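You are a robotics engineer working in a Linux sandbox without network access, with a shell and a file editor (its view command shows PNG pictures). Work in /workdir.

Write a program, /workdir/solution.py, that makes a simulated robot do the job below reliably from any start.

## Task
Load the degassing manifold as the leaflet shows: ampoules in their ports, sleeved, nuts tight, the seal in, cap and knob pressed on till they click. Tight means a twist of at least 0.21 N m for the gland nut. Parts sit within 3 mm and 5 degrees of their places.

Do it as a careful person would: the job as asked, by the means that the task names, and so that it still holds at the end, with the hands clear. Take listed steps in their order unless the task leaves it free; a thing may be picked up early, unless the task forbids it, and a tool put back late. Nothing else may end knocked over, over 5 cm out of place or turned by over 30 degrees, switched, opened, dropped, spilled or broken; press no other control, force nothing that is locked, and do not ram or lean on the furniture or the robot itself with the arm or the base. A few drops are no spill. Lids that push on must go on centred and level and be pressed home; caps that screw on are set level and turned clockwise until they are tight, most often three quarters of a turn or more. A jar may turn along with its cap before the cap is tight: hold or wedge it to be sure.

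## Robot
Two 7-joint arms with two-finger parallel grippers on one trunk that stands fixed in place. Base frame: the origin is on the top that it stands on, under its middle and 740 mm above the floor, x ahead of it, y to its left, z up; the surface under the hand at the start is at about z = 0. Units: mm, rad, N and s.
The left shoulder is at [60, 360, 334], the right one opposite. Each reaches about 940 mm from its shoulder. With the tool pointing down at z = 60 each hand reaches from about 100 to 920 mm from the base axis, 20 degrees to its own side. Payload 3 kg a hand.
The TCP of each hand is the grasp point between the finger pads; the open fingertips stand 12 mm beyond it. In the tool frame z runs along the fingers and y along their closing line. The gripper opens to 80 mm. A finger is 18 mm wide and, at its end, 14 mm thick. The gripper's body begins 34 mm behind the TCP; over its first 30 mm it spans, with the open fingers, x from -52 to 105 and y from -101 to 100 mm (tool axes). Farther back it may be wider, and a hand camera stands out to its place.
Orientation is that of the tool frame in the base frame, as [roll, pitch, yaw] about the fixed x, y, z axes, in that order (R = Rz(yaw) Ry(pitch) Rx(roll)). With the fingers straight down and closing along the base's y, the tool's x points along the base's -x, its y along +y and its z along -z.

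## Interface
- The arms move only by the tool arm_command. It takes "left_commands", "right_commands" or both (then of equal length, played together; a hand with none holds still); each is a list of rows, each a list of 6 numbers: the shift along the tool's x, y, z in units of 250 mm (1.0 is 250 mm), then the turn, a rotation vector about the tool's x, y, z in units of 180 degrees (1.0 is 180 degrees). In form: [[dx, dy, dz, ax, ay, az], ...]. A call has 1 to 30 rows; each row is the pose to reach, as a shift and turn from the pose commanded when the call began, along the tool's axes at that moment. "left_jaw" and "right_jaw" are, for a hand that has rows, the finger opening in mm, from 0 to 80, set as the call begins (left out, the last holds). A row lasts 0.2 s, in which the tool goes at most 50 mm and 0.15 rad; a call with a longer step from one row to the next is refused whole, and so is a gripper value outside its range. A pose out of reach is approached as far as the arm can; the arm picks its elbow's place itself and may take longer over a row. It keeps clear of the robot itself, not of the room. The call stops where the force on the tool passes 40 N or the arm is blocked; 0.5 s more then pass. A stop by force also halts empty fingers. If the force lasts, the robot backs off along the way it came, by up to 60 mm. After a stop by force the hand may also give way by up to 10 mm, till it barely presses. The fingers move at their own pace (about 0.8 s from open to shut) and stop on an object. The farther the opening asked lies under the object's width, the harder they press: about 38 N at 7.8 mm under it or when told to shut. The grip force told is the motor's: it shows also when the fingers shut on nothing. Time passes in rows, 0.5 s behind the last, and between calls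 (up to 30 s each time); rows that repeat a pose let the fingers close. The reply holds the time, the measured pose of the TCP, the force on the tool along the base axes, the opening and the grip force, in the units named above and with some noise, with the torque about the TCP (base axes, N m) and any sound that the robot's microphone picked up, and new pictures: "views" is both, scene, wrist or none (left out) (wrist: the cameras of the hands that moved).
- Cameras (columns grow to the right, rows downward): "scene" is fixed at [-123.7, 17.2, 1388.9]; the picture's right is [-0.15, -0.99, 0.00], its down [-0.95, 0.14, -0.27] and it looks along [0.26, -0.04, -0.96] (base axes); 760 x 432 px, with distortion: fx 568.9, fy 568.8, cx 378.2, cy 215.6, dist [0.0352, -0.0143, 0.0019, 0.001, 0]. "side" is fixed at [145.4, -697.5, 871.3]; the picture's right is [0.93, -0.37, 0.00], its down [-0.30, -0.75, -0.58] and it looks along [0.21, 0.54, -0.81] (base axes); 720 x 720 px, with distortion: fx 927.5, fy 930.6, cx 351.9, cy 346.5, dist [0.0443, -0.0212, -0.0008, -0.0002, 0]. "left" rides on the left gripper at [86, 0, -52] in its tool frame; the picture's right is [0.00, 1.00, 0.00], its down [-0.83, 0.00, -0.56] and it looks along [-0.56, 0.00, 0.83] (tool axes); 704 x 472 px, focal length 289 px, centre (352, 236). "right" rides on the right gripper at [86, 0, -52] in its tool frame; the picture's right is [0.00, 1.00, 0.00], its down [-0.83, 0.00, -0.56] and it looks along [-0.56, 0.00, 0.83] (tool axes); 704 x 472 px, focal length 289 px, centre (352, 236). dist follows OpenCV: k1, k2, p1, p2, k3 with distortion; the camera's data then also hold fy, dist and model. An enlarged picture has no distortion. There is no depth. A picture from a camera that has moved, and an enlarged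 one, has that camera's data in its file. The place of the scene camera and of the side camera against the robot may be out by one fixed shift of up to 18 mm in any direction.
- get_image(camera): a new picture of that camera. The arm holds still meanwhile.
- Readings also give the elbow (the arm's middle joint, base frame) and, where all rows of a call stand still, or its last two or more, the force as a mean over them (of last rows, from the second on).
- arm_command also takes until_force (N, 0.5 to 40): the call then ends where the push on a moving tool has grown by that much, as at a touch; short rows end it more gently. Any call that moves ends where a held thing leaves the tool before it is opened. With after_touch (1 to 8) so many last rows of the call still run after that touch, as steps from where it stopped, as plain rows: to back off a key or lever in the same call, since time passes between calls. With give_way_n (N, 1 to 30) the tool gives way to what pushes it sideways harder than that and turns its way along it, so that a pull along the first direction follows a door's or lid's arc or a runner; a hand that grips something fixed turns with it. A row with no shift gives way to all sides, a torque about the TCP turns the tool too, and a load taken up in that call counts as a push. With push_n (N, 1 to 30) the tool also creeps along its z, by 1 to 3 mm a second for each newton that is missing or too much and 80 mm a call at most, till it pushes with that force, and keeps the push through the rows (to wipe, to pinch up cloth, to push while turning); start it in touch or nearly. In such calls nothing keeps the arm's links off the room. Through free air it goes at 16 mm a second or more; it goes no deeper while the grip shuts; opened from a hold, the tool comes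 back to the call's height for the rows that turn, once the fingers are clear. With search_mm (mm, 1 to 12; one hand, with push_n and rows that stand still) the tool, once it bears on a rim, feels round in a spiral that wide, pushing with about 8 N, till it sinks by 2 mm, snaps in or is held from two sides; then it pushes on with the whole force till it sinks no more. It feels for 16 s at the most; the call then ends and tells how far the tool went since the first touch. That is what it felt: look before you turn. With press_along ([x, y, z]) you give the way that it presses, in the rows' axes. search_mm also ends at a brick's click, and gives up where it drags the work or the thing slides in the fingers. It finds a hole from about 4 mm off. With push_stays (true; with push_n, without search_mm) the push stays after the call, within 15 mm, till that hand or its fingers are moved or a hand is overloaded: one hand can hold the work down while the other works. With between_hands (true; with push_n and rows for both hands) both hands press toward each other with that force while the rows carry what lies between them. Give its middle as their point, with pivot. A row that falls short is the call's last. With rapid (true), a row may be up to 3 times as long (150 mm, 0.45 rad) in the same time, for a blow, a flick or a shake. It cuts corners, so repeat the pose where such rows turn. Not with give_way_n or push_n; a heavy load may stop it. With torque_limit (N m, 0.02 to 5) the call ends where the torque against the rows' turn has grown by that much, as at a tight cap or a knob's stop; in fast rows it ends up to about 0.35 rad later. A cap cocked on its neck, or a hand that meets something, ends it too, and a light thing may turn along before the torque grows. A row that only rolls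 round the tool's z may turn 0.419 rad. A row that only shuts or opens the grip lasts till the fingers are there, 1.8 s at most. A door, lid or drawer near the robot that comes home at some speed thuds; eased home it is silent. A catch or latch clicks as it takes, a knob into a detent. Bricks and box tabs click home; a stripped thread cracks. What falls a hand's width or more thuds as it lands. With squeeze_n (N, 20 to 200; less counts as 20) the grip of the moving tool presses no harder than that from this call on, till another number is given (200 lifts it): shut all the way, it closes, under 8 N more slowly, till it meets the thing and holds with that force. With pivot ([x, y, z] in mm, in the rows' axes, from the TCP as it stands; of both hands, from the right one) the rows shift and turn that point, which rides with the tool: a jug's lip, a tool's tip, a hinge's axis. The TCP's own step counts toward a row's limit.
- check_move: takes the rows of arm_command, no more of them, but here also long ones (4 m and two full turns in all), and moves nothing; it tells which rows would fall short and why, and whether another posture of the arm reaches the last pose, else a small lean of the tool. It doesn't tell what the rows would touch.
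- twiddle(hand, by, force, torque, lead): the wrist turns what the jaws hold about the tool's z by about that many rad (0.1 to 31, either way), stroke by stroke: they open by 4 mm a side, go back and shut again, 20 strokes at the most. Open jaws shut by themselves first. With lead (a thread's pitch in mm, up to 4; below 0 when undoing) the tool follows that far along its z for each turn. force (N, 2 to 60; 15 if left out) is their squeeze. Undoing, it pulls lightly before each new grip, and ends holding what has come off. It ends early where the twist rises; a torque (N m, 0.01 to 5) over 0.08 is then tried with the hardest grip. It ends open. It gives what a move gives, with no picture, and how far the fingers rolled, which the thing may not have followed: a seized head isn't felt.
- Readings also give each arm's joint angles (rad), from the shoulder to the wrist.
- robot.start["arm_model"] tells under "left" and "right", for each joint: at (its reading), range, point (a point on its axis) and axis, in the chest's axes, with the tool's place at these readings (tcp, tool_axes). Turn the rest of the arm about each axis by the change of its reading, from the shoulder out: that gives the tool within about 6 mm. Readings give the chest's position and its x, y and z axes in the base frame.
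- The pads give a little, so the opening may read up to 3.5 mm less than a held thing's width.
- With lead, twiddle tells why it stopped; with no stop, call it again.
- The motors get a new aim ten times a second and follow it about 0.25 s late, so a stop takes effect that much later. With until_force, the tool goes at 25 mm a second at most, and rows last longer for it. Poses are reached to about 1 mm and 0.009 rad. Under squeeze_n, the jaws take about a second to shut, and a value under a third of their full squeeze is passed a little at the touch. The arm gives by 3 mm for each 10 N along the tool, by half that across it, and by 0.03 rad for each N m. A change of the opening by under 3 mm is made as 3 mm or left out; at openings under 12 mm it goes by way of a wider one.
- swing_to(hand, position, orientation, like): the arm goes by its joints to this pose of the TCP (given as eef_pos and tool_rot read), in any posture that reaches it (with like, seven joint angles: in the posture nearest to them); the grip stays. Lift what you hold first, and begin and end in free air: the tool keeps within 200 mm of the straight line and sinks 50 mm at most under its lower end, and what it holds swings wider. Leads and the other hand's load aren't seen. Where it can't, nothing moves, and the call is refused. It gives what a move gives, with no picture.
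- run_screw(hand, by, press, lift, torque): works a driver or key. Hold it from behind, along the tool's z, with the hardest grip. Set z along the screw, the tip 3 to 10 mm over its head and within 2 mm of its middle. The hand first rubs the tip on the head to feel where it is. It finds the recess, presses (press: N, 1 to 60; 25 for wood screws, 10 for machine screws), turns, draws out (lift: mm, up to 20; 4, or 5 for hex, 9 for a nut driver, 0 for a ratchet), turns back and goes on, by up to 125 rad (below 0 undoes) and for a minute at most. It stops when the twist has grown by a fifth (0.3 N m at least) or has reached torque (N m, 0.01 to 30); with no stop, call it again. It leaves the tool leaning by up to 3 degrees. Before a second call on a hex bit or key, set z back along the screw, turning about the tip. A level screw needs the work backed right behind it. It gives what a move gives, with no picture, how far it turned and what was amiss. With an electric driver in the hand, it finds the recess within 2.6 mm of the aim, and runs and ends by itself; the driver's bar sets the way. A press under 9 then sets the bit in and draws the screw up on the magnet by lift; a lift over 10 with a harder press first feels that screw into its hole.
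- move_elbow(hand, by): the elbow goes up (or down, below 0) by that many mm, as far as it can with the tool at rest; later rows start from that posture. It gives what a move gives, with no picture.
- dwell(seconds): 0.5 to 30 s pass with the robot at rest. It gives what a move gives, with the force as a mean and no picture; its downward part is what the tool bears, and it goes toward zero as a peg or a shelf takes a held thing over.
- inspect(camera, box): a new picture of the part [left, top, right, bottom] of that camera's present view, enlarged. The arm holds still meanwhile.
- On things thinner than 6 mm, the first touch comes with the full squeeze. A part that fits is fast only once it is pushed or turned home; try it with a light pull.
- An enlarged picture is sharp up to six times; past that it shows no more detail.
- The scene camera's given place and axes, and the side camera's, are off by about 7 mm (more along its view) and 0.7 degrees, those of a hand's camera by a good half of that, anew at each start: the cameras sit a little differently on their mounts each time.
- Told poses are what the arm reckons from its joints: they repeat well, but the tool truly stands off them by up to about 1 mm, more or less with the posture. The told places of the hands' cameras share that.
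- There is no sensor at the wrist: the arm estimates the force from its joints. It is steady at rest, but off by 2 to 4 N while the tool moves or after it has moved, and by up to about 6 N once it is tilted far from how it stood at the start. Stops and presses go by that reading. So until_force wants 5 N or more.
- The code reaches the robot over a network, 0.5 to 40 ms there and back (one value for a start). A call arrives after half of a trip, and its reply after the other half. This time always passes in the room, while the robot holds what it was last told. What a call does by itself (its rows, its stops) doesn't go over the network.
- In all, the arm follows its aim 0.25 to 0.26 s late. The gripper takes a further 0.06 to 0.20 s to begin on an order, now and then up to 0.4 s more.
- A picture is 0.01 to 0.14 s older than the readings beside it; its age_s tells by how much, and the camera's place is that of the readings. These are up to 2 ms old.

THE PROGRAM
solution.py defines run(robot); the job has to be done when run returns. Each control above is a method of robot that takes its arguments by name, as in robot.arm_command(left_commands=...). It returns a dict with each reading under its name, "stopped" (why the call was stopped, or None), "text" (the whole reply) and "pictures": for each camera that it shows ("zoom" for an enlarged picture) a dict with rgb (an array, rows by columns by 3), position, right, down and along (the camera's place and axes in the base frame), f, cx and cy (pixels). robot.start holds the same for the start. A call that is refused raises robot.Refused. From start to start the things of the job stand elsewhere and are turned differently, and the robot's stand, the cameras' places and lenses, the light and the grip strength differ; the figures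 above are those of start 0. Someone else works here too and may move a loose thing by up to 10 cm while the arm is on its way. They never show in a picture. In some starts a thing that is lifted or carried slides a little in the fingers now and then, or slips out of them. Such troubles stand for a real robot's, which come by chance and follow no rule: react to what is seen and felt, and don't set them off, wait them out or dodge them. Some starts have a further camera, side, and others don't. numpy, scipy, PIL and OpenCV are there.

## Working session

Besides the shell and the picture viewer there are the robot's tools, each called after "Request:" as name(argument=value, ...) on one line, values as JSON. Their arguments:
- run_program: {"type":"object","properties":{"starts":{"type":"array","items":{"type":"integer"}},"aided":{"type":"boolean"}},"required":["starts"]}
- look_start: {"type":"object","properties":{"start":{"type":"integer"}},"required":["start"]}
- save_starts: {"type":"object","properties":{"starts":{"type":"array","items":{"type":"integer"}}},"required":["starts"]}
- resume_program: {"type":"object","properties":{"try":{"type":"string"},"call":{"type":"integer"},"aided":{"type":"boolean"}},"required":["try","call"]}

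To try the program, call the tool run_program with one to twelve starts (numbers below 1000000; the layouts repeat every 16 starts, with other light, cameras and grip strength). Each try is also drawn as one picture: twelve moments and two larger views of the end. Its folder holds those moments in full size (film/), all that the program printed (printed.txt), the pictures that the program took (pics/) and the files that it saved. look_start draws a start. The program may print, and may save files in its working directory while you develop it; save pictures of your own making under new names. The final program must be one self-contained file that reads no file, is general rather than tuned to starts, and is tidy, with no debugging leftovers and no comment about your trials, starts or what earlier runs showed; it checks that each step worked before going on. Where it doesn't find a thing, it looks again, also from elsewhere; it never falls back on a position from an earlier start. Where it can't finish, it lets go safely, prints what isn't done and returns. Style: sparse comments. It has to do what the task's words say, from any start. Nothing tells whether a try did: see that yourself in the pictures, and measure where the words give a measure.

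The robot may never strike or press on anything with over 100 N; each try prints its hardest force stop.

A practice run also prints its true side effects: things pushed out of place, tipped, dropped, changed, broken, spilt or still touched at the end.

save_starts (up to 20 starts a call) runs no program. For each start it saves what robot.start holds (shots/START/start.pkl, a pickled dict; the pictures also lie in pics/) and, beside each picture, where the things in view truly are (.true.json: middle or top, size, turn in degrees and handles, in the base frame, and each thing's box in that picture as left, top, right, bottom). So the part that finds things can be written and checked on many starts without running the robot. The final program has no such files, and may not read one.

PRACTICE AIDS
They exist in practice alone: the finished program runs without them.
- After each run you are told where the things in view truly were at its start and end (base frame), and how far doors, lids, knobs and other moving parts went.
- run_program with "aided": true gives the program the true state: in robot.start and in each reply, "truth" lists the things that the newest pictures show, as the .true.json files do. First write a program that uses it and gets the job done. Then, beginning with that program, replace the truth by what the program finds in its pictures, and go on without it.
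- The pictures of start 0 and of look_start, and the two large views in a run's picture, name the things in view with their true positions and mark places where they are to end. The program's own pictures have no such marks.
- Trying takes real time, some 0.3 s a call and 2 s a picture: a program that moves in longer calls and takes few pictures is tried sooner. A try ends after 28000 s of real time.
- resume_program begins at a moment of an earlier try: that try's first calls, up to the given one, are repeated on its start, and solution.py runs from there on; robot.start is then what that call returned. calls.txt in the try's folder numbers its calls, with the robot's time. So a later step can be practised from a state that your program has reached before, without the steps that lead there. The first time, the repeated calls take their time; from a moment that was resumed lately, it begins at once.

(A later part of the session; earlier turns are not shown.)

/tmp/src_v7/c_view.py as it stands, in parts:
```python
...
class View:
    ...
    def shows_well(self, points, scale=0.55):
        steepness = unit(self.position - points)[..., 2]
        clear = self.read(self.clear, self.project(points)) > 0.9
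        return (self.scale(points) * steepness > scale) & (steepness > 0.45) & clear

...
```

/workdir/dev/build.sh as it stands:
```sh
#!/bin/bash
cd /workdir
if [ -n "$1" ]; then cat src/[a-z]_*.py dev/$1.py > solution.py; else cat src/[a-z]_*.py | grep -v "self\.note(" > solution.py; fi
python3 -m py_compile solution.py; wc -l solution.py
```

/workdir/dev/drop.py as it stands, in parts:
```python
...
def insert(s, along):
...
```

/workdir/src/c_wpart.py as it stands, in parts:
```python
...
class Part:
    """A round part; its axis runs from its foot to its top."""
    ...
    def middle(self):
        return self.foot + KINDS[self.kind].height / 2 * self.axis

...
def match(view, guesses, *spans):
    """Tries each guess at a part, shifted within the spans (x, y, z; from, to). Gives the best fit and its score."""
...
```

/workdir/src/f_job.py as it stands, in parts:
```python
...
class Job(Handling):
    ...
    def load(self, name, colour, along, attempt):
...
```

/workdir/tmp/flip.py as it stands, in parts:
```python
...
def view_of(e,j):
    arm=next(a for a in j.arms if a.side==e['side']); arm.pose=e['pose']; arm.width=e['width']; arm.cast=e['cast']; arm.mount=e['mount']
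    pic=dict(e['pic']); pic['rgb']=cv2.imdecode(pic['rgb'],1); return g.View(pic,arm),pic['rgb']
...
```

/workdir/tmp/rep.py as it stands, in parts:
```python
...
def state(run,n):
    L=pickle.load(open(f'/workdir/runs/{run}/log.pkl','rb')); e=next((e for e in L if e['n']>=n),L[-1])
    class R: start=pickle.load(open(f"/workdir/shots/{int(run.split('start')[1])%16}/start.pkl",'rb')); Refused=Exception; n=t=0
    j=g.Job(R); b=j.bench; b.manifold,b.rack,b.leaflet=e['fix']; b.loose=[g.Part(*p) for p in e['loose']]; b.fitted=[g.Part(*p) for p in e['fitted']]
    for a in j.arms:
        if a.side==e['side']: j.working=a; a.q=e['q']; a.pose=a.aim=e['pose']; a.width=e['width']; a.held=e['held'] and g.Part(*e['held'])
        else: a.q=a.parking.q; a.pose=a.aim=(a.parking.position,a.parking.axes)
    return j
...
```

```bash
cd /workdir && cat src/f_job.py
```

```text
class Handling(Lookout):
    """Takes up loose parts, and brings those that are fallen or hard to reach within easy reach."""

    HOVER, DRAW = 55, 25
    LEANS, UTMOST_LEANS = np.array([0, 0.3, -0.3, -0.45, 0.6, 0.75, 0.85, 0.9]), (-0.56, 0.95)

    def __init__(self, robot):
        super().__init__(robot)
        self.taken_from = None

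    def descent(self, ends, part):
        """The way down to a part, from over whatever stands next to it in the manifold."""
        top = max((p.prism.top for p in self.bench.fitted if apart(p.middle, part.middle) < 60), default=0)
        return ends + max(self.HOVER, top + 32 - ends[0, 2]) * UP, ends

    def pick_plans(self, arm, part, lean=0.0, unusual=False):
        """Plans to come down on a part. A leaning hand goes as low as it can, and may grip a little short."""
        def extra(plan):
            sight = np.linspace(part.focus, plan.position + plan.axes @ CAMERA_PLACE, 30)[3:]
            return 0.1 * apart(plan.position, part.middle) + 1.5 * (slack == 8) + 6 * (gap(others, sight) < 2)

        others = [b for b in self.bench.things() if b != part.prism]
        yaws = part.heading + (np.arange(48) * np.pi / 24 if lean else self.YAWS)
        along = abs(tool_axes(yaws)[:, :, 1] @ part.axis)
        yaws = yaws[(along < 0.12) | (along > 0.995)]
        axes = tool_axes(np.tile(yaws, 2 if lean else 1), lean)
        if part.upright and not lean:
            grasp = np.tile(part.foot + KINDS[part.kind].grip * UP, (len(axes), 1))
        else:
            floor = part.middle[2] - part.width(UP) / 2
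            lowest = floor + 1.5 + (floor > 3) - (hand_points(0) @ axes[0].T)[:, 2].min()
            short = np.where(np.arange(len(axes)) < len(yaws), 6, 6 + 2.5 / max(abs(np.sin(lean)), 0.3))[:, None]
            grasp = part.middle + max(lowest - part.middle[2], 1) * UP - short * axes[:, :, 2] * [1, 1, 0]
        widths = np.round([part.width(closing) for closing in axes[:, :, 1]])
        for slack in (28 if lean > 0.86 else 16, 8):
            plans = []
            for width in set(widths):
                path = self.descent(grasp[widths == width], part)
                plans += self.plans(arm, path, axes[widths == width], width + slack, [part.prism], unusual)
            if plans:
                break
        return sorted((p._replace(cost=p.cost + extra(p)) for p in plans), key=lambda p: p.cost)

    def approach(self, plan, part):
        """Goes over the part and looks. Gives the part as it is seen, and the plan set right."""
        arm, self.lost_at = plan.arm, part.middle
        self.travel(plan)
        self.jaws(arm, plan.opening)
        view = self.look(arm)
        self.notice(view)
        seen = self.bench.identify(view, part)
        if seen and part.kind not in ONE_WAY_UP and seen.axis @ part.axis < 0:
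            part = part.flipped
        same = seen and (seen.kind, seen.colour) == (part.kind, part.colour) and seen.axis @ part.axis > 0.92
        turn = wrap(seen.heading - part.heading) if same and part.lying else 0
        if not same or abs(turn) > 0.45 or np.linalg.norm(seen.middle - part.middle) > 10:
            self.fallen |= not part.upright or part.foot[2] > 3
            self.shunned += [] if seen else [plan.q]
            raise Mishap(f"the {part.kind} has been moved")
        turn = spin(turn * UP)
        plan = plan._replace(position=seen.middle + turn @ (plan.position - part.middle), axes=turn @ plan.axes)
        others = [b for b in self.bench.things() if b != seen.prism]
        path = plan.position - grid([0], [0], np.linspace(0, plan.drop, 9))
        if self.planner.hand_room(path, plan.axes[None], hand_points(plan.opening), others, (-1, -4)).min() < -0.7:
            raise Mishap(f"something is in the way of the {part.kind}")
        return plan, seen

    def lower(self, plan):
        low = plan.position - plan.drop * UP
        self.slide(plan.arm, low + 34 * UP, plan.axes)
        self.slide(plan.arm, low, step=4, until_force=10)
        if plan.arm.pose[0][2] > low[2] + 2.5:
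            self.shunned.append(plan.q)
            raise Mishap("the hand met something on its way down")

    def pick(self, plan, part):
        plan, part = self.approach(plan, part)
        arm = plan.arm
        self.lower(plan)
        if not self.grip(arm, part.width(plan.axes[:, 1]), KINDS[part.kind].squeeze):
            self.jaws(arm, plan.opening)
            raise Mishap(f"the {part.kind} was not in the fingers")
        held = part.moved(-arm.pose[0]).moved(0, arm.pose[1].T)
        arm.held, self.taken_from = held.moved(-held.middle * CLOSING), part.middle * [1, 1, 0]
        self.bench.loose.remove(part)
        self.slide(arm, plan.position, plan.axes, step=14)

    def release_lean(self, axis, name):
        """The lean at which a part, with that axis in the hand, settles nearest to upright, and how near (-1 to 1)."""
        rises = axis[0] * np.sin(self.LEANS) - axis[2] * np.cos(self.LEANS)
        rises = rises if name in ONE_WAY_UP else abs(rises)
        settles = (rises > 0.8) | (abs(rises) < 0.25) | (rises < -0.97)
        best = np.where(settles, rises - 0.01 * abs(self.LEANS), -2).argmax()
        return self.LEANS[best], rises[best]

    def free_spots(self, part, arms):
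        """Clear spots of the bench: those first that are near, and easy to reach for this arm and one of the others."""
        if part.kind == "ampoule":
            return [self.taken_from]
        spots = self.bench.place(0) + grid(np.arange(-200, 261, 25), np.arange(-425, 426, 25), [0])
        things = self.bench.things() + self.planner.trunk
        spots = spots[gap(things, spots[:, None] + 5 * UP, KINDS[part.kind].radius) > 39]
        strain = lambda arm: np.maximum(abs(apart(spots, arm.shoulder) - 490) - 60, 0)
        effort = strain(self.working) + np.min([strain(arm) for arm in arms], 0)
        effort += 0.2 * apart(spots, self.working.pose[0])
        return [*spots[np.argsort(effort)], self.taken_from]

    def set_down(self, takers):
        """Puts the held part on a free spot, best where one of those arms can take it; an ampoule, into the rack."""
        arm, choices, served = self.working, [], 0
        part, opening = arm.held, arm.width + 16
        axes = tool_axes(self.YAWS, self.release_lean(part.axis, part.kind)[0])
        leaning = part.moved(0, axes[0])
        height = max(leaning.width(UP) / 2 - leaning.middle[2], 1.5 - (hand_points(opening) @ axes[0].T)[:, 2].min())
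        for rank, spot in enumerate(self.free_spots(part, takers)):
            down = spot + height * UP - axes @ part.middle * [1, 1, 0]
            for plan in self.plans(arm, (down + self.HOVER * UP, down + 2 * UP), axes, opening)[:1]:
                there = part.moved(0, plan.axes).settled.resting(spot)
                costs = [taking.cost for taker in takers for taking in self.pick_plans(taker, there)]
                retaking = min(costs, default=3 if there.lying else 50)
                choices.append((plan.cost + 0.5 * retaking + 0.05 * served, plan, there))
                served += bool(costs or there.lying)
            if served == 8 or served and rank > 70:
                break
        if not choices:
            raise Mishap("there is no free spot on the bench")
        self.put(*min(choices, key=lambda choice: choice[0])[1:])

    def put(self, plan, there):
        arm = plan.arm
        self.travel(plan)
        self.settle(arm)
        self.notice(self.look(arm))
        if gap([p.prism for p in self.bench.loose], there.middle[None]) < 34:
            raise Mishap("the spot is not free")
        self.slide(arm, plan.position - (self.HOVER - 30) * UP)
        self.slide(arm, plan.position - self.HOVER * UP, step=2, until_force=6)
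        if plan.position[2] - arm.pose[0][2] < self.HOVER - 20:
            raise Mishap("the part met something on its way down")
        self.bench.loose.append(there)
        self.jaws(arm, plan.opening)
        self.slide(arm, plan.position, plan.axes, step=14)

    def corner_plans(self, arm, part):
        """Plans for a part in a tight corner: the wide-open hand stands to one side and draws it in as it shuts."""
        spot, points, plans = self.bench.floor(part.middle), hand_points(80), []
        neighbours = [p.prism for p in self.bench.loose if p is not part]
        others, shutting = [b for b in self.bench.things() if b != part.prism], hand_points(2 * KINDS[part.kind].radius)
        for lean, tilt, side in grid([0.6, 0.9, 0.95] + [0.15, 0.3, -0.3] * bool(spot[2]), [0, 0.09], [-1, 1]):
            axes = spin(np.outer(np.arange(96) * np.pi / 48, UP)) @ spin([side * tilt, 0, 0]) @ tool_axes(0, lean)
            across = side * level(axes[:, :, 1])
            aside = np.array([(35 - part.width(way) / 2) * way for way in across])
            height = 1.5 + bool(spot[2]) - (points @ axes[0].T)[:, 2].min()
            low = spot - aside - 7 * axes[:, :, 2] * [1, 1, 0] + height * UP
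            clear = gap(neighbours, spot - np.linspace(0, 55, 6)[:, None] * across[:, None]) > KINDS[part.kind].radius
            clear &= gap(others, shutting @ axes.transpose(0, 2, 1) + low[:, None]) > 1
            if clear.any():
                plans += self.plans(arm, self.descent(low[clear], part), axes[clear], 80, [part.prism], True)
        return plans

    def draw_plans(self, arm, part):
        """Plans to reach in low, just past the middle of a part that is close to the robot, and to draw it out."""
        radius, spot, yaws = KINDS[part.kind].radius, self.bench.floor(part.middle), np.arange(96) * np.pi / 48
        things = [b for b in self.bench.things() if b != part.prism] + self.planner.trunk
        out = -level(tool_axes(yaws, 1)[:, :, 2])
        room = gap(things, spot + 5 * UP + np.linspace(0, self.DRAW * out, 6, axis=1))
        clear, plans = room > min(gap(things, spot[None] + 5 * UP), radius + 3) - 0.5, []
        for lean, slack in grid([0.85, 0.95, 1, 1.05], [12, 36]) if clear.any() else ():
            axes = tool_axes(yaws[clear], lean)
            opening, tip = max(part.width(closing) for closing in axes[:, :, 1]) + slack, axes @ [-9, 0, 12]
            height = 1.5 - (hand_points(opening) @ axes[0].T)[:, 2].min()
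            overlap = part.width(UP) - 1.5 - (height + tip[0, 2])
            short = min(overlap / np.tan(lean), 18 * np.cos(lean)) - 1.5
            inner = spot + height * UP - tip * [1, 1, 0] + short * out[clear]
            outer = inner + self.DRAW * out[clear]
            if overlap > 2.5:
                found = self.plans(arm, [outer + self.HOVER * UP, outer, inner], axes, opening, [part.prism], True)
                plans += [plan._replace(cost=plan.cost + 0.3 * short + 8 / overlap) for plan in found[:1]]
        return plans

    def draw_out(self, plan, part):
        plan, part = self.approach(plan, part)
        arm, low, shift = plan.arm, plan.position - plan.drop * UP, -self.DRAW * level(plan.axes[:, 2])
        self.lower(plan)
        try:
            self.slide(arm, low - shift, step=4, until_force=10)
            self.note("in", arm.pose[0] - low + shift)
            if self.grip(arm, part.width(plan.axes[:, 1]), 20):
                self.bench.loose = [p.moved(shift) if p is part else p for p in self.bench.loose]
            self.note("pinched", arm.width)
        finally:
            self.slide(arm, low, plan.axes, step=4, until_force=15)
            self.jaws(arm, plan.opening)
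            self.slide(arm, plan.position, plan.axes, step=14)
        self.lost_at, self.fallen = part.middle, True
        self.notice(self.look(arm), True)

    def free(self, part):
        """Takes a fallen or ill-placed part in any way that serves, or else takes away a neighbour of it."""
        def cost(plan, lean):
            rise = self.release_lean(part.axis @ plan.axes, part.kind)[1]
            return plan.cost + (lean in self.UTMOST_LEANS) + (2 * lean ** 2 if part.upright else -20 * rise)

        choices = []
        for lean in (*self.LEANS, *self.UTMOST_LEANS):
            for arm in self.arms:
                plans = self.pick_plans(arm, part, lean) or self.pick_plans(arm, part, lean, True)
                choices += [plan._replace(cost=cost(plan, lean)) for plan in plans]
            if part.upright and choices and min(plan.cost for plan in choices) < 2 + 2 * lean ** 2:
                break
        choices = choices or [plan for arm in self.arms for plan in self.corner_plans(arm, part)]
        if choices:
            self.note("free", part, self.easiest(choices))
            return self.pick(self.easiest(choices), part)
        choices = [plan for arm in self.arms for plan in self.draw_plans(arm, part)]
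        if choices:
            self.note("draw", part, self.easiest(choices), self.easiest(choices).q)
            return self.draw_out(self.easiest(choices), part)
        near = [p for p in self.bench.loose
                if p is not part and p.kind != "ampoule" and apart(p.middle, part.middle) < 75]
        plans = [(plan.cost, plan, p) for p in near for arm in self.arms for plan in self.pick_plans(arm, p)[:1]]
        if plans:
            return self.pick(*min(plans, key=lambda choice: choice[0])[1:])
        self.shunned, self.lost_at = [], part.middle
        self.look_again(part)
        raise Mishap(f"the {part.kind} is out of reach")


class Job(Handling):
    """The steps of the leaflet."""

    # Tries at one step, and tries at fitting a part before it is set down and taken anew.
    TRIES, MISSES = 18, 4

    def __init__(self, robot):
        super().__init__(robot)
        self.to_do, self.misses = list(STEPS), 0

    def do(self):
        self.survey()
        self.persist(self.clear_corners, tries=self.TRIES)
        while self.to_do:
            self.shunned, self.misses = [], 0
            self.persist(self.load, *self.to_do[0], tries=self.TRIES)
            del self.to_do[0]

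    def withdraw(self, attempt):
        if self.working and self.working.held:
            self.set_down(self.arms)
        self.park()

    def clear_corners(self, attempt):
        """Brings out the parts that no upright hand could take once the ampoules stand in the manifold."""
        for _ in range(15):
            held = self.working and self.working.held
            if held:
                place = next(along for name, _, along in self.to_do if name == held.kind)
                self.set_down(self.placers(held.kind, place))
            self.search()
            self.bench.fitted = [Part("ampoule", None, self.bench.place(along, 38), UP) for along in PORTS]
            stuck = [p for p in self.bench.loose
                     if p.kind != "ampoule" and not any(self.pick_plans(arm, p) for arm in self.arms)]
            self.bench.fitted = []
            if not stuck or attempt == self.TRIES - 1:
                return
            self.free(max(stuck, key=lambda p: min(np.linalg.norm(p.foot - arm.shoulder) for arm in self.arms)))

    def load(self, name, colour, along, attempt):
        self.fallen |= attempt > 1
        first_time = not self.bench.fitted_at(along, name)
        if first_time:
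            self.fetch(name, colour, along)
            self.insert(along)
        if name == "nut":
            self.tighten(along, first_time)
        if first_time or name == "nut":
            self.let_go(name)
        if name in ("cap", "knob") and not self.clicked:
            self.press_home(name, along)
        self.verify(name, along)

    def place_plans(self, arms, name, along):
        kind = KINDS[name]
        path = [self.bench.place(along, z + kind.grip) for z in (kind.entry + 26, kind.seat)]
        axes, opening = tool_axes(self.YAWS), 2 * kind.radius + 10
        for unusual in (False, True):
            plans = [plan for arm in arms
                     for plan in self.plans(arm, path, axes, opening, self.bench.at(along), unusual)[:1]]
            if plans:
                return plans
        self.shunned = []
        raise Mishap("its place is out of reach")

    def placers(self, name, along):
        """The arms that reach a place, and how hard it is for each."""
        return {plan.arm: plan.cost for plan in self.place_plans(self.arms, name, along)}

    def fetch(self, name, colour, along):
        """Gets a part upright into a hand that reaches its place, after setting it right if need be."""
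        placers = self.placers(name, along)
        for _ in range(7):
            held = self.working and self.working.held
            if held:
                well_held = held.axis[2] < -0.99 and self.misses < self.MISSES
                if (held.kind, held.colour) == (name, colour) and self.working in placers and well_held:
                    return
                self.set_down(placers)
            self.misses = 0
            self.search()
            parts = sorted(self.bench.named(name, colour), key=lambda part: -part.axis[2])
            choices = [(plan._replace(cost=plan.cost + cost), part) for part in parts if part.upright
                       for arm, cost in placers.items() for plan in self.pick_plans(arm, part)[:1]]
            if choices:
                best = self.easiest([plan for plan, _ in choices])
                self.pick(*next(choice for choice in choices if choice[0] is best))
            else:
                self.misses = self.MISSES
                self.free(parts[0])
        raise Mishap(f"the {name} could not be taken")

    def go_over(self, arms, name, along):
        """Brings a hand over a place and looks at that and at what it holds. Gives the place as it is seen."""
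        self.travel(self.easiest(self.place_plans(arms, name, along)))
        arm, kind = self.working, KINDS[name]
        self.settle(arm)
        region = [ring(kind.radius + 8, z) + arm.aim[0] for z in (kind.height - kind.grip + 6, -kind.grip - 8)]
        view = self.look(arm, np.vstack(region + [ring(26, 45) + self.bench.place(along)]))
        if arm.held:
            arm.held = seen_in_hand(view, arm.held)
        self.bench.find_place(view, along, [arm.held.moved(*view.tool).hull()] if arm.held else [])
        return self.bench.place(along)

    def insert(self, along):
        arm, self.clicked = self.working, False
        kind = KINDS[arm.held.kind]
        self.misses += 1
        target = self.go_over([arm], arm.held.kind, along)
        over_foot, posture = -arm.aim[1] @ arm.held.foot, arm.q
        foot = lambda: arm.pose[0][2] - over_foot[2]
        self.slide(arm, target + (kind.entry + 4) * UP + over_foot, step=12, rest=1)
        self.note("aim", arm.held, self.bench.manifold, arm.pose[0] - arm.aim[0])
        self.to_height(arm, max(kind.entry - 5, kind.seat) + over_foot[2], step=1.5, until_force=7)
        if foot() > kind.entry - 2 and self.misses > 1:
            self.play(arm, np.zeros((3, 6)), arm.aim, push_n=8, search_mm=3)
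        if foot() < kind.entry - 2:
            if foot() > kind.seat + 8:
                self.to_height(arm, kind.seat + 5 + over_foot[2], step=4, until_force=8)
            self.to_height(arm, kind.seat - 1 - 0.5 * kind.push + over_foot[2], step=1.5, until_force=kind.push)
        self.note("seated", arm.pose[0] - over_foot - target, self.robot.last[arm.side + "_ft_force"], self.clicked)
        if foot() > kind.seat + kind.doubt and not self.clicked:
            self.shunned.append(posture)
            raise Mishap(f"the {arm.held.kind} did not go home")
        home = NUT_HOME if arm.held.kind == "nut" else kind.seat
        self.bench.fitted.append(replace(arm.held, foot=self.bench.place(along, home), axis=UP))

    def tighten(self, along, in_hand):
        """Turns the nut clockwise, stroke by stroke, until it stands fast and the fingers ride over its ribs.

        That takes about twice the twist asked for, and shows in the opening more surely than in the arm's torque."""
        kind, height = KINDS["nut"], 71.5
        opening = 2 * kind.radius + 8
        if not in_hand:
            target = self.go_over(self.arms, "nut", along)
            self.jaws(self.working, opening)
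            self.slide(self.working, target + 115 * UP)
            self.to_height(self.working, height, step=4, until_force=10)
        arm, free_run, ribs = self.working, 16.0 * in_hand, 0
        arm.held, centre = None, np.r_[arm.aim[0][:2], height]
        try:
            for stroke in range(30):
                if (stroke or not in_hand) and not self.grip(arm, 2 * kind.radius, kind.squeeze):
                    raise Mishap("the nut was lost")
                on = self.roll_range(arm, opening, self.bench.at(along))[1]
                run_down = min(on, free_run)
                if run_down:
                    self.roll(arm, run_down)
                    free_run -= run_down
                for _ in range(int((on - run_down) / 0.39)):
                    before = arm.width
                    self.roll(arm, 0.39, step=0.2, torque_limit=1)
                    ribs += arm.width > before + 0.4
                    self.note("w", arm.width, ribs, self.robot.last[arm.side + "_moment"][2], self.robot.last[arm.side + "_finger_force"])
                    if ribs == 3:
                        return self.settle(arm)
                self.jaws(arm, opening)
                if np.linalg.norm(arm.aim[0] - centre) > 1.5:
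                    self.slide(arm, centre, step=4, until_force=10)
                back, on = self.roll_range(arm, opening, self.bench.at(along))
                if on - back < 0.45:
                    self.shunned.append(arm.q)
                    raise Mishap("there is no room to turn the nut")
                self.roll(arm, back)
            raise Mishap("the nut does not come tight")
        except Mishap:
            self.let_go("nut")
            raise

    def let_go(self, name):
        kind = KINDS[name]
        self.jaws(self.working, 2 * kind.radius + 10)
        self.to_height(self.working, max(kind.entry, kind.seat + kind.height) + 35, rest=1)

    def press_home(self, name, along):
        """Presses a cap or knob down with the shut fingers."""
        target, kind = self.go_over(self.arms, name, along), KINDS[name]
        arm, touch = self.working, kind.seat + kind.height + 12
        self.slide(arm, target + (touch + 20) * UP)
        self.jaws(arm, 0, squeeze_n=20)
        self.to_height(arm, touch - 20, step=1.2, until_force=32)
        self.note("thumb", arm.pose[0][2] - touch, self.robot.last[arm.side + "_ft_force"], self.clicked)
        self.to_height(arm, touch + 20, step=8)
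        self.let_go(name)
        if not self.clicked:
            self.verify(name, along)
            raise Mishap(f"the {name} does not click")

    def verify(self, name, along):
        """Sees that the part sits in its place. If it does not, it counts as loose again."""
        part, spot = self.bench.fitted_at(along, name), self.bench.place(along)
        ampoule = [spot + np.vstack([ring(6, 68), ring(6, 102)])] if name in ("sleeve", "nut") else []
        for again in (False, True):
            if again:
                self.shunned.append(self.working.q)
                self.go_over(self.arms, name, along)
            view = self.look(self.working, spot + np.vstack([ring(28, 40), ring(28, 105)]))
            view.hide(ampoule)
            self.note("verify", match(view, [part], (-2, 2), (-2, 2), (-2, 4))[1])
            if match(view, [part], (-2, 2), (-2, 2), (-2, 4))[1] > 0.1:
                return
        self.bench.fitted.remove(part)
        self.lost_at, self.fallen = spot, True
        stuck, score = match(view, [part], (-2, 2), (-2, 2), (4, 45))
        if score > self.bench.FAIR_MATCH:
            self.bench.loose.append(stuck)
        raise Mishap(f"the {name} is not in its place")


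def run(robot):
    job = Job(robot)
    try:
        job.do()
    except (Mishap, Impasse, robot.Refused) as problem:
        print(f"Not done: {', '.join(f'{colour} {name}' for name, colour, _ in job.to_do)} ({problem})")
    try:
        job.persist(job.withdraw)
    except Mishap as problem:
        print(f"The hands are not parked ({problem})")
```

```bash
cd /workdir && cat src/c_view.py; cat dev/log.py; cat tmp/ph.py tmp/flip.py tmp/rep.py tmp/ed.py
```

```text
# Hue and its spread in degrees, and the least saturation.
HUES = {"blue": (215, 22, 0.3), "green": (140, 35, 0.25), "yellow": (47, 14, 0.3), "brass": (46, 18, 0.2),
        "orange": (19, 13, 0.35), "red": (355, 16, 0.35), "brown": (5, 24, 0.16)}


def ramp(value, low, high):
    return np.clip((value - low) / (high - low), 0, 1)


def colour_cast(picture):
    """The colour that white things have in a picture of the whole bench."""
    pixels = np.reshape(picture["rgb"], (-1, 3)).astype(float)
    pixels = pixels[pixels.max(1) < 250]
    white = np.median(pixels[pixels.min(1) > np.percentile(pixels.min(1), 85)], axis=0)
    return white / white.mean()


class View:
    """A hand camera's picture, and where it was taken from."""

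    def __init__(self, picture, arm):
        raw = np.asarray(picture["rgb"], np.float32)
        self.rgb = cv2.GaussianBlur(np.float32(np.minimum(raw / arm.cast, 255 / arm.cast.max())), (0, 0), 0.7)
        self.glare = np.float32(raw.min(2) > 222)
        self.f, self.centre = picture["f"], np.array([picture["cx"], picture["cy"]]) - 0.5
        self.arm, self.tool, self.opening = arm, arm.pose, arm.width
        self.correct(arm.mount)
        self.clear = cv2.erode(1 - self.cover(self.fingers(), 1), np.ones((5, 5)), borderValue=0)
        self.maps = {}

    def correct(self, mount):
        """Takes in the camera's error on its mount: a shift and a turn."""
        tcp, axes = self.tool
        self.position = tcp + axes @ (CAMERA_PLACE + mount[:3])
        self.axes = spin(mount[3:]) @ CAMERA_AXES @ axes.T

    def depth(self, points):
        return (points - self.position) @ self.axes[2]

    def scale(self, points):
        """Pixels to a millimetre."""
        return self.f / np.maximum(self.depth(points), 30)

    def shows_well(self, points, scale=0.55):
        steepness = unit(self.position - points)[..., 2]
        clear = self.read(self.clear, self.project(points)) > 0.9
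        return (self.scale(points) * steepness > scale) & (steepness > 0.45) & clear

    def project(self, points):
        local = (points - self.position) @ self.axes.T
        return self.f * local[..., :2] / np.maximum(local[..., 2:], 1) + self.centre

    def read(self, image, pixels):
        """The image's values between its pixels; zero outside."""
        flat = np.clip(pixels.reshape(-1, 2), -9, 9999).astype(np.float32)
        padded = np.resize(flat, (len(flat) // 1000 + 1, 1000, 2))
        values = cv2.remap(image, padded, None, cv2.INTER_LINEAR).reshape(-1, *image.shape[2:])
        return values[:len(flat)].reshape(pixels.shape[:-1] + image.shape[2:])

    def colour(self, name):
        """How much each pixel looks that colour, from 0 to 1."""
        if name not in self.maps:
            hue, saturation, value = cv2.split(cv2.cvtColor(self.rgb, cv2.COLOR_RGB2HSV))
            saturation = saturation * value / (value + 15)
            if name == "white":
                self.maps[name] = ramp(value / np.percentile(value, 97), 0.4, 0.6) * ramp(saturation, 0.35, 0.25)
            else:
                middle, spread, least = HUES[name]
                off = abs((hue - middle + 180) % 360 - 180)
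                self.maps[name] = ramp(off, spread + 4, spread - 4) * ramp(saturation, least - 0.05, least + 0.1)
        return np.float32(self.maps[name])

    def cover(self, solids, margin=0):
        """The part of the picture that convex solids, given by their corners, take up."""
        mask = np.zeros(self.rgb.shape[:2], np.uint8)
        for corners in solids:
            depth = self.depth(corners)
            ahead, behind = corners[depth > 20], corners[depth <= 20]
            share = (20 - self.depth(behind)) / (self.depth(ahead)[:, None] - self.depth(behind))
            cut = behind + share[..., None] * (ahead[:, None] - behind)
            if len(ahead):
                pixels = self.project(np.vstack([ahead, cut.reshape(-1, 3)]))
                cv2.fillConvexPoly(mask, cv2.convexHull(np.int32(np.round(pixels))), 1)
        return cv2.dilate(mask, np.ones((2 * margin + 1,) * 2)).astype(np.float32)

    def fingers(self):
        half, (tcp, axes) = self.opening / 2, self.tool
        tip = grid([-9.5, 9.5], [half - 1, half + 15], [13, -10])
        root = np.vstack([tip[1::2], grid([-13, 13], [half + 8, half + 34], [-36])])
        palm = grid([-28, 28], [-104, 104], [-33, -40])
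        solids = [part * [1, side, 1] for part in (tip, root) for side in (-1, 1)] + [palm]
        return [corners @ axes.T + tcp for corners in solids]

    def hide(self, solids):
        self.clear = self.clear * (1 - self.cover(solids, 2))

    def unhidden(self, edges, solids=()):
        return edges[self.read(self.clear * (1 - self.cover(solids, 2)), self.project(edges[:, :3])) > 0.9]

    def across(self, edges):
        """Where edge points lie in the picture, and the direction across each edge there."""
        pixels = self.project(edges[..., :3])
        along = unit(self.project(edges[..., :3] + 0.05 * edges[..., 3:]) - pixels + 1e-9)
        return pixels, along[..., ::-1] * [-1, 1]

    def slopes(self, colour):
        if ("slopes", colour) not in self.maps:
            tone = cv2.GaussianBlur(4 * self.colour(colour), (0, 0), 1) if colour else np.sqrt(self.rgb + 10)
            self.maps["slopes", colour] = [np.atleast_3d(cv2.Sobel(tone, -1, k, 1 - k, scale=1 / 8)) for k in (1, 0)]
        return self.maps["slopes", colour]

    def contrast(self, pixels, normals, colour=None):
        """How sharply the picture changes along the normals, beyond what it changes across them.

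        With a colour, only edges count that lead out of that colour."""
        dx, dy = (self.read(slope, pixels) for slope in self.slopes(colour))
        nx, ny = normals[..., :1], normals[..., 1:]
        along = -(dx * nx + dy * ny)[..., 0] if colour else np.linalg.norm(dx * nx + dy * ny, axis=-1)
        return np.maximum(along - np.linalg.norm(dx * ny - dy * nx, axis=-1), 0)

    def edge_maps(self):
        """For each of eight directions, how clear an edge across it lies at or beside each pixel."""
        if "edges" not in self.maps:
            dx, dy = self.slopes(None)
            xx, xy, yy = (dx * dx).sum(2), (dx * dy).sum(2), (dy * dy).sum(2)
            directions = np.float32(ring(1, 0, count=16)[:8])
            along = [abs(xx * c * c + 2 * xy * c * s + yy * s * s) ** 0.5 for c, s, _ in directions]
            self.maps["edges"] = np.zeros((8, *xx.shape), np.float32)
            for k, (c, s, _) in enumerate(directions):
                steps = [np.c_[np.eye(2), [side * c, side * s]] for side in (-1, 1)]
                beside = [cv2.warpAffine(along[k], step, xx.shape[::-1]) for step in steps]
                ridge = ramp(along[k] - along[k - 4], 0.15, 0.6) * (along[k] >= np.maximum(*beside))
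                self.maps["edges"][k] = cv2.dilate(ridge, None)
        return self.maps["edges"]

    def support(self, edges, shifts):
        """For the edges shifted by each of the shifts: whether each point is on an edge (1), off (-1) or hidden (0)."""
        maps, normals = self.edge_maps(), self.across(edges)[1]
        direction = np.round(np.arctan2(normals[:, 1], normals[:, 0]) * 8 / np.pi).astype(int) % 8
        pixels = np.round(self.project(edges[:, :3] + shifts[:, None]))
        x, y = np.clip(pixels, 0, np.array(maps.shape[:0:-1]) - 1).astype(int).T
        return ((2 * maps[direction[:, None], y, x] - 1) * self.clear[y, x]).T

    def nearest_edges(self, edges, reach, colour):
        """For each edge point, the clearest edge within reach (mm) of it: its pixel, normal and weight."""
        pixels, normals = self.across(edges)
        steps = np.linspace(-1, 1, 41)
        offsets = np.maximum(reach * self.scale(edges[:, :3]), 2)[:, None] * steps
        profile = self.contrast(pixels[:, None] + offsets[..., None] * normals[:, None], normals[:, None], colour)
        peak = (profile[:, 1:-1] >= profile[:, :-2]) & (profile[:, 1:-1] > profile[:, 2:])
        merit = peak * np.sqrt(profile[:, 1:-1]) * (1 - 0.6 * steps[1:-1] ** 2)
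        best = merit.argmax(1) + 1
        near = np.exp(-((offsets - np.take_along_axis(offsets, best[:, None], 1)) / 0.8) ** 2) * profile ** 2 + 1e-12
        offset = (near * offsets).sum(1) / near.sum(1)
        return pixels + offset[:, None] * normals, normals, ramp(merit.max(1), 0.25, 0.8)


def fit_edges(views, model, values, prior, leeway, reaches, colour=None):
    """Adjusts values, within about leeway of prior, until the edges model(view, values) are on edges in the views.

    Gives the values and the share of the edges that was found."""
    values = np.array(values, float)
    for reach in reaches:
        found = [view.nearest_edges(model(view, values), reach, colour) for view in views]
        seen = np.concatenate([weight for _, _, weight in found])

        def misses(values):
            points = ((view, model(view, values)[:, :3]) for view in views)
            return np.concatenate([((view.project(p) - pixels) * normals).sum(1) * view.depth(p) / view.f
                                   for (view, p), (pixels, normals, _) in zip(points, found)])

        slopes = np.transpose([misses(values + 0.01 * step) - misses(values) for step in np.diag(leeway)]) / 0.01
        miss, change, noise = misses(values), np.zeros(len(values)), 0.3 * reach
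        for _ in range(6):
            weight = seen / (noise ** 2 + (miss + slopes @ change) ** 2) / 10
            change = -np.linalg.solve(slopes.T * weight @ slopes + np.eye(len(values)),
                                      slopes.T @ (weight * miss) + (values - prior) / leeway)
        values = values + change * leeway
    return values, np.mean(seen * (abs(misses(values)) < 0.6))


def line(a, b, step=4):
    """Points along a straight edge, each with its direction."""
    a, b = np.array(a, float), np.array(b, float)
    points = np.linspace(a, b, int(np.linalg.norm(b - a) / step) + 3)[1:-1]
    return np.c_[points, np.broadcast_to(unit(b - a), points.shape)]


def rim(radius, z, y=0.0, count=36):
    return np.c_[ring(radius, z, y, count), np.cross(UP, ring(1, 0, 0, count))]


def frame(half_x, half_y, z, step=4):
    corners = np.array([[-1, -1, 1], [1, -1, 1], [1, 1, 1], [-1, 1, 1], [-1, -1, 1]]) * [half_x, half_y, z]
    return np.vstack([line(a, b, step) for a, b in zip(corners, corners[1:])])


def moved(edges, axes, shift):
    return np.concatenate([edges[..., :3] @ axes.T + shift, edges[..., 3:] @ axes.T], -1)


def find_pattern(views, pattern, xs, ys, yaws):
    """The pose on the bench that puts points best on their colours (off them, if weighted below 0), and its score."""
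    images = {(view, colour): np.dstack([view.colour(colour) * view.clear, view.clear])
              for view in views for colour, _, _ in pattern}

    def fit(poses):
        turns, total = spin(np.outer(poses[:, 2], UP)).transpose(0, 2, 1), 0
        for colour, points, weight in pattern:
            points = points @ turns + (poses * [1, 1, 0])[:, None]
            on, seen = sum(view.read(images[view, colour], view.project(points)) for view in views).mean(1).T
            total = total + weight * (on + 0.25 * (weight < 0)) / (seen + 0.25)
        return total

    poses = grid(xs, ys, yaws)
    for step in (5, 2):
        poses = poses[fit(poses).argmax()] + grid(*[np.arange(-3, 4) * step] * 3) * [1, 1, 0.006]
    scores = fit(poses)
    return poses[scores.argmax()], scores.max()



import pickle, time, traceback, sys
OUT = open('out.txt', 'w'); LOG = []
np.set_printoptions(precision=2, suppress=True, linewidth=200)
class Spy:
    def __init__(s, robot): s.r = robot; s.start = robot.start; s.Refused = robot.Refused; s.n = 0; s.t = 0; s.last = None
    def __getattr__(s, name):
        def f(**k):
            s.n += 1
            try: r = getattr(s.r, name)(**k)
            except s.Refused as e:
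                print(s.n, 'REFUSED', name, {a: np.round(b, 2) for a, b in k.items() if a in ('position', 'like')}, e, file=OUT, flush=True); raise
            s.t = r.get('time', s.t); s.last = r
            extra = [l for l in r['text'].split('\n') if l and not l.startswith(('left_', 'right_', 'left joints', 'right joints', 'chest', 'time'))]
            if 'passed its limit' in r['text'] or 'blocked' in r['text']:
                h = 'left' if 'left hand' in r['text'] else 'right'
                print(s.n, 'FORCE', name, [l[:260] for l in extra if 'stopped' in l], *[np.array(r[h + x]) for x in ('_eef_pos', '_joint angles', '_ft_force')], 'goal', np.array(k.get('like', 0)), file=OUT)
            extra = [l[:70] for l in extra if 'by as much as was asked' not in l and 'by the amount asked' not in l and 'stops so far' not in l]
            if name not in ('get_image', 'inspect') and extra: print(s.n, s.t, name, extra, file=OUT, flush=True)
            return r
        return f
Part.__repr__ = lambda p: f'<{p.colour} {p.kind} {np.round(p.foot, 1)} {np.round(p.axis, 2)}>'
Arm.__repr__ = lambda a: a.side
Plan.__repr__ = lambda p: f'<{p.arm} cost {p.cost:.1f} at {np.round(p.position)} z {p.axes[:, 2]} y {p.axes[:, 1]} open {p.opening}>'
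Rig.note = lambda s, *a: print(s.robot.n, s.robot.t, *a, file=OUT, flush=True)
def hook(cls, name, before=None, after=None):
    old = getattr(cls, name)
    def new(s, *a, **k):
        if before: before(s, *a, **k)
        r = old(s, *a, **k)
        if after: after(s, r, *a, **k)
        return r
    new.__name__ = name; setattr(cls, name, new)
def logged(s, r, arm, points=None):
    pic = dict(list(s.robot.last['pictures'].values())[0]); pic['rgb'] = cv2.imencode('.png', np.asarray(pic['rgb']))[1]; b = s.bench
    t = lambda p: p and (p.kind, p.colour, p.foot, p.axis)
    LOG.append(dict(n=s.robot.n, by=sys._getframe(2).f_code.co_name, pic=pic, side=arm.side, pose=arm.pose, q=arm.q, width=arm.width, truth=s.robot.last.get('truth'), cast=arm.cast, mount=arm.mount,
                    held=t(arm.held), step=s.to_do[:1], fix=(b.manifold, b.rack, b.leaflet), loose=[t(p) for p in b.loose], fitted=[t(p) for p in b.fitted]))
hook(Rig, 'look', after=logged)
hook(Job, 'load', lambda s, *a: s.note('== load', *a, 'cpu', round(time.process_time(), 1)))
hook(Rig, 'swing', after=lambda s, r, arm, q: s.note('  swing', r, arm.side, np.round(arm.aim[0]), q))
hook(Lookout, 'survey', after=lambda s, r: s.note('survey', s.bench.manifold, s.bench.rack, s.bench.leaflet, [a.mount for a in s.arms], *s.bench.loose, 'missing', s.bench.missing(), sep='\n') if 0 else s.note('survey', s.bench.manifold, s.bench.rack, s.bench.leaflet, [a.mount for a in s.arms], s.bench.loose, 'missing', s.bench.missing()))
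hook(Lookout, 'gaze', lambda s, *a: s.note('gaze', *a, s.bench.missing()))
hook(Lookout, 'look_again', lambda s, p: s.note('  again', p, 'missing', s.bench.missing()))
hook(Handling, 'approach', after=lambda s, r, plan, part: s.note('approach', part, r[1], r[0]))
hook(Handling, 'put', after=lambda s, r, plan, there: s.note('put', there, plan))
hook(Handling, 'pick', after=lambda s, r, plan, part: s.note('picked', plan.arm.held, plan.arm.width))
plain_run = run
def run(robot):
    try: plain_run(Spy(robot)); print('END', file=OUT, flush=True)
    except Exception as e:
        print('FAILED', traceback.format_exc(), file=OUT, flush=True); print('FAILED', repr(e))
    pickle.dump(LOG, open('log.pkl', 'wb'))
import sys,glob; sys.path.insert(0,'/workdir/tmp')
from flip import *
tiles=[]
for run,lo,hi,P in (('050_start21',316,360,(75,298,10)),('050_start8',400,700,(-106,-15,10)),('050_start3',1900,2900,(295,63,28)),('050_start3',2900,3400,(345,-56,53)),('050_start4',400,560,(402,42,16))):
    L=pickle.load(open(f'/workdir/runs/{run}/log.pkl','rb')); j=state(run,100); P=np.array(P,float); k=0
    for e0,e in zip(L,L[1:]):
        if lo<e0['n']<hi and k<3:
            ps=[g.Part(*p) for p in e['loose']]; ps=[p for p in ps if g.apart(p.middle,P)<14]
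            if not ps: continue
            v,rgb=view_of(e0,j)
            if not v.shows_well(P[None],1.0)[0]: continue
            p=ps[0]; s=g.match(v,[p],(-2,2),(-2,2),(0,0))[1]
            if s<.4: continue
            print(run,e0['n'],e0['by'],p,round(s,2)); k+=1
            x,y=v.project(p.middle).astype(int); r=int(45*v.scale(P)); im=cv2.copyMakeBorder(rgb,300,300,300,300,0)[y+300-r:y+300+r,x+300-r:x+300+r]; im=cv2.resize(im,(240,240))[...,::-1].copy()
            for u,w in (v.project(p.outline(v.position)[0][:,:3])-[x-r,y-r])*120/r: cv2.circle(im,(int(u),int(w)),1,(0,0,255),-1)
            tiles.append(im)
while len(tiles)%5: tiles.append(tiles[0]*0)
cv2.imwrite('/workdir/tmp/o.png',np.vstack([np.hstack(tiles[i:i+5]) for i in range(0,len(tiles),5)]))
import sys,glob; sys.path.insert(0,'/workdir/tmp')
from rep import *
import cv2,re
def view_of(e,j):
    arm=next(a for a in j.arms if a.side==e['side']); arm.pose=e['pose']; arm.width=e['width']; arm.cast=e['cast']; arm.mount=e['mount']
    pic=dict(e['pic']); pic['rgb']=cv2.imdecode(pic['rgb'],1); return g.View(pic,arm),pic['rgb']
if __name__=='__main__':
  tiles=[]
  for run in sorted(glob.glob('/workdir/runs/050_*')):
    run=run.split('/')[-1]; L=pickle.load(open(f'/workdir/runs/{run}/log.pkl','rb')); j=state(run,100)
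    for l in open(f'/workdir/runs/{run}/out.txt'):
        m=re.match(r'(\d+) \S+ put <(\w+) (\w+) \[([^\]]*)\] \[([^\]]*)\]',l)
        if not m: continue
        p=g.Part(m.group(3),m.group(2),np.array(m.group(4).split(),float),g.unit(np.array(m.group(5).split(),float)))
        if not p.lying or p.kind not in g.ONE_WAY_UP: continue
        e=next(e for e in L if e['n']>int(m.group(1)) and e['by']=='approach'); v,rgb=view_of(e,j)
        sc=[g.match(v,[q.turned(t*g.UP) for t in np.linspace(-.3,.3,7)],(-10,10),(-10,10),(0,0))[1] for q in (p,p.flipped)]
        print(run,e['n'],p.kind,np.round(sc,2),'eye.axis',round(g.unit(v.position-p.middle)@p.axis,2))
        x,y=v.project(p.middle).astype(int); tiles.append(cv2.resize(rgb[max(y-60,0):y+60,max(x-60,0):x+60],(160,160))[...,::-1])
  while len(tiles)%7: tiles.append(tiles[0]*0)
  cv2.imwrite('/workdir/tmp/o.png',np.vstack([np.hstack(tiles[i:i+7]) for i in range(0,len(tiles),7)]))
import sys,pickle,types,time,os,numpy as np
os.makedirs('/tmp/rep',exist_ok=True); os.chdir('/tmp/rep')
G={}; exec(compile(open('/workdir/solution.py').read(),'solution.py','exec'),G); g=types.SimpleNamespace(**G)
def state(run,n):
    L=pickle.load(open(f'/workdir/runs/{run}/log.pkl','rb')); e=next((e for e in L if e['n']>=n),L[-1])
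    class R: start=pickle.load(open(f"/workdir/shots/{int(run.split('start')[1])%16}/start.pkl",'rb')); Refused=Exception; n=t=0
    j=g.Job(R); b=j.bench; b.manifold,b.rack,b.leaflet=e['fix']; b.loose=[g.Part(*p) for p in e['loose']]; b.fitted=[g.Part(*p) for p in e['fitted']]
    for a in j.arms:
        if a.side==e['side']: j.working=a; a.q=e['q']; a.pose=a.aim=e['pose']; a.width=e['width']; a.held=e['held'] and g.Part(*e['held'])
        else: a.q=a.parking.q; a.pose=a.aim=(a.parking.position,a.parking.axes)
    return j
def near(j,x,y): return min(j.bench.loose,key=lambda p:np.hypot(p.middle[0]-x,p.middle[1]-y))
if __name__=='__main__':
  for run,n,x,y in (('045_start66',180,164,384),('045_start82',150,7,250),('045_start138',282,128,264),('045_start138',84,128,264)):
    j=state(run,n); p=near(j,x,y); print(p); W=j.ways_out(p); print(np.round(W[:,:2]).astype(int).tolist())
    for s in W[:3]:
        t=time.time(); P=sorted(j.drag_plans(p,s),key=lambda p:p.cost); print(s,len(P),P[:2],round(time.time()-t,1))
def sub(path, a, b):
    path='/workdir/'+path; s=open(path).read(); assert s.count(a)==1,(path,a,s.count(a)); open(path,'w').write(s.replace(a,b))
def between(path, a, b, new):
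    path='/workdir/'+path; s=open(path).read(); assert s.count(a)==1,(path,a,s.count(a)); i=s.index(a); j=s.index(b,i+1) if b else len(s); open(path,'w').write(s[:i]+new+s[j:])
```

```bash
cd /workdir && bash dev/build.sh log && cat > tmp/ph2.py <<'E'
import sys,glob; sys.path.insert(0,'/workdir/tmp')
from flip import *
rows=[]
for run in sorted(glob.glob('/workdir/runs/050_*')):
    run=run.split('/')[-1]; L=pickle.load(open(f'/workdir/runs/{run}/log.pkl','rb')); j=state(run,100)
    if not rows: print([e['truth'] for e in L if e['truth']][5][:3])
    for e0,e in zip(L,L[1:]):
        old=[p[2].tobytes() for p in e0['loose']]
        ps=[g.Part(*p) for p in e['loose'] if p[2].tobytes() not in old]; ps=[p for p in ps if not p.upright]
        if not ps: continue
        v,rgb=view_of(e0,j)
        for p in ps:
            if not v.shows_well(p.middle[None],0.4)[0]: continue
            s=g.match(v,[p],(-1,1),(-1,1),(0,0))
            if s[1]<.35: continue
            rows.append((run,e0['n'],e0['by'],(p.kind,p.colour,s[0].foot,p.axis),s[1],e0['truth']))
pickle.dump(rows,open('/workdir/tmp/ph2.pkl','wb')); print(len(rows))
E
time python3 tmp/ph2.py
```

```text
1770 solution.py
[{'name': 'green banded ampoule', 'centre': [456.0, -21.0, 32.0], 'size': [12.0, 12.0, 64.0], 'yaw': -90.0, 'tilt': 0, 'foot_top_z': [0.0, 64.0]}, {'name': 'seal sleeve', 'centre': [149.0, 163.0, 6.0], 'size': [21.0, 20.0, 12.0], 'yaw': 148.0, 'tilt': 0, 'foot_top_z': [0.0, 12.0]}, {'name': 'red banded ampoule', 'centre': [456.0, 63.0, 32.0], 'size': [12.0, 12.0, 64.0], 'yaw': -90.0, 'tilt': 0, 'foot_top_z': [0.0, 64.0]}]
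660
real	0m51.835s
user	0m57.106s
sys	0m2.827s
```

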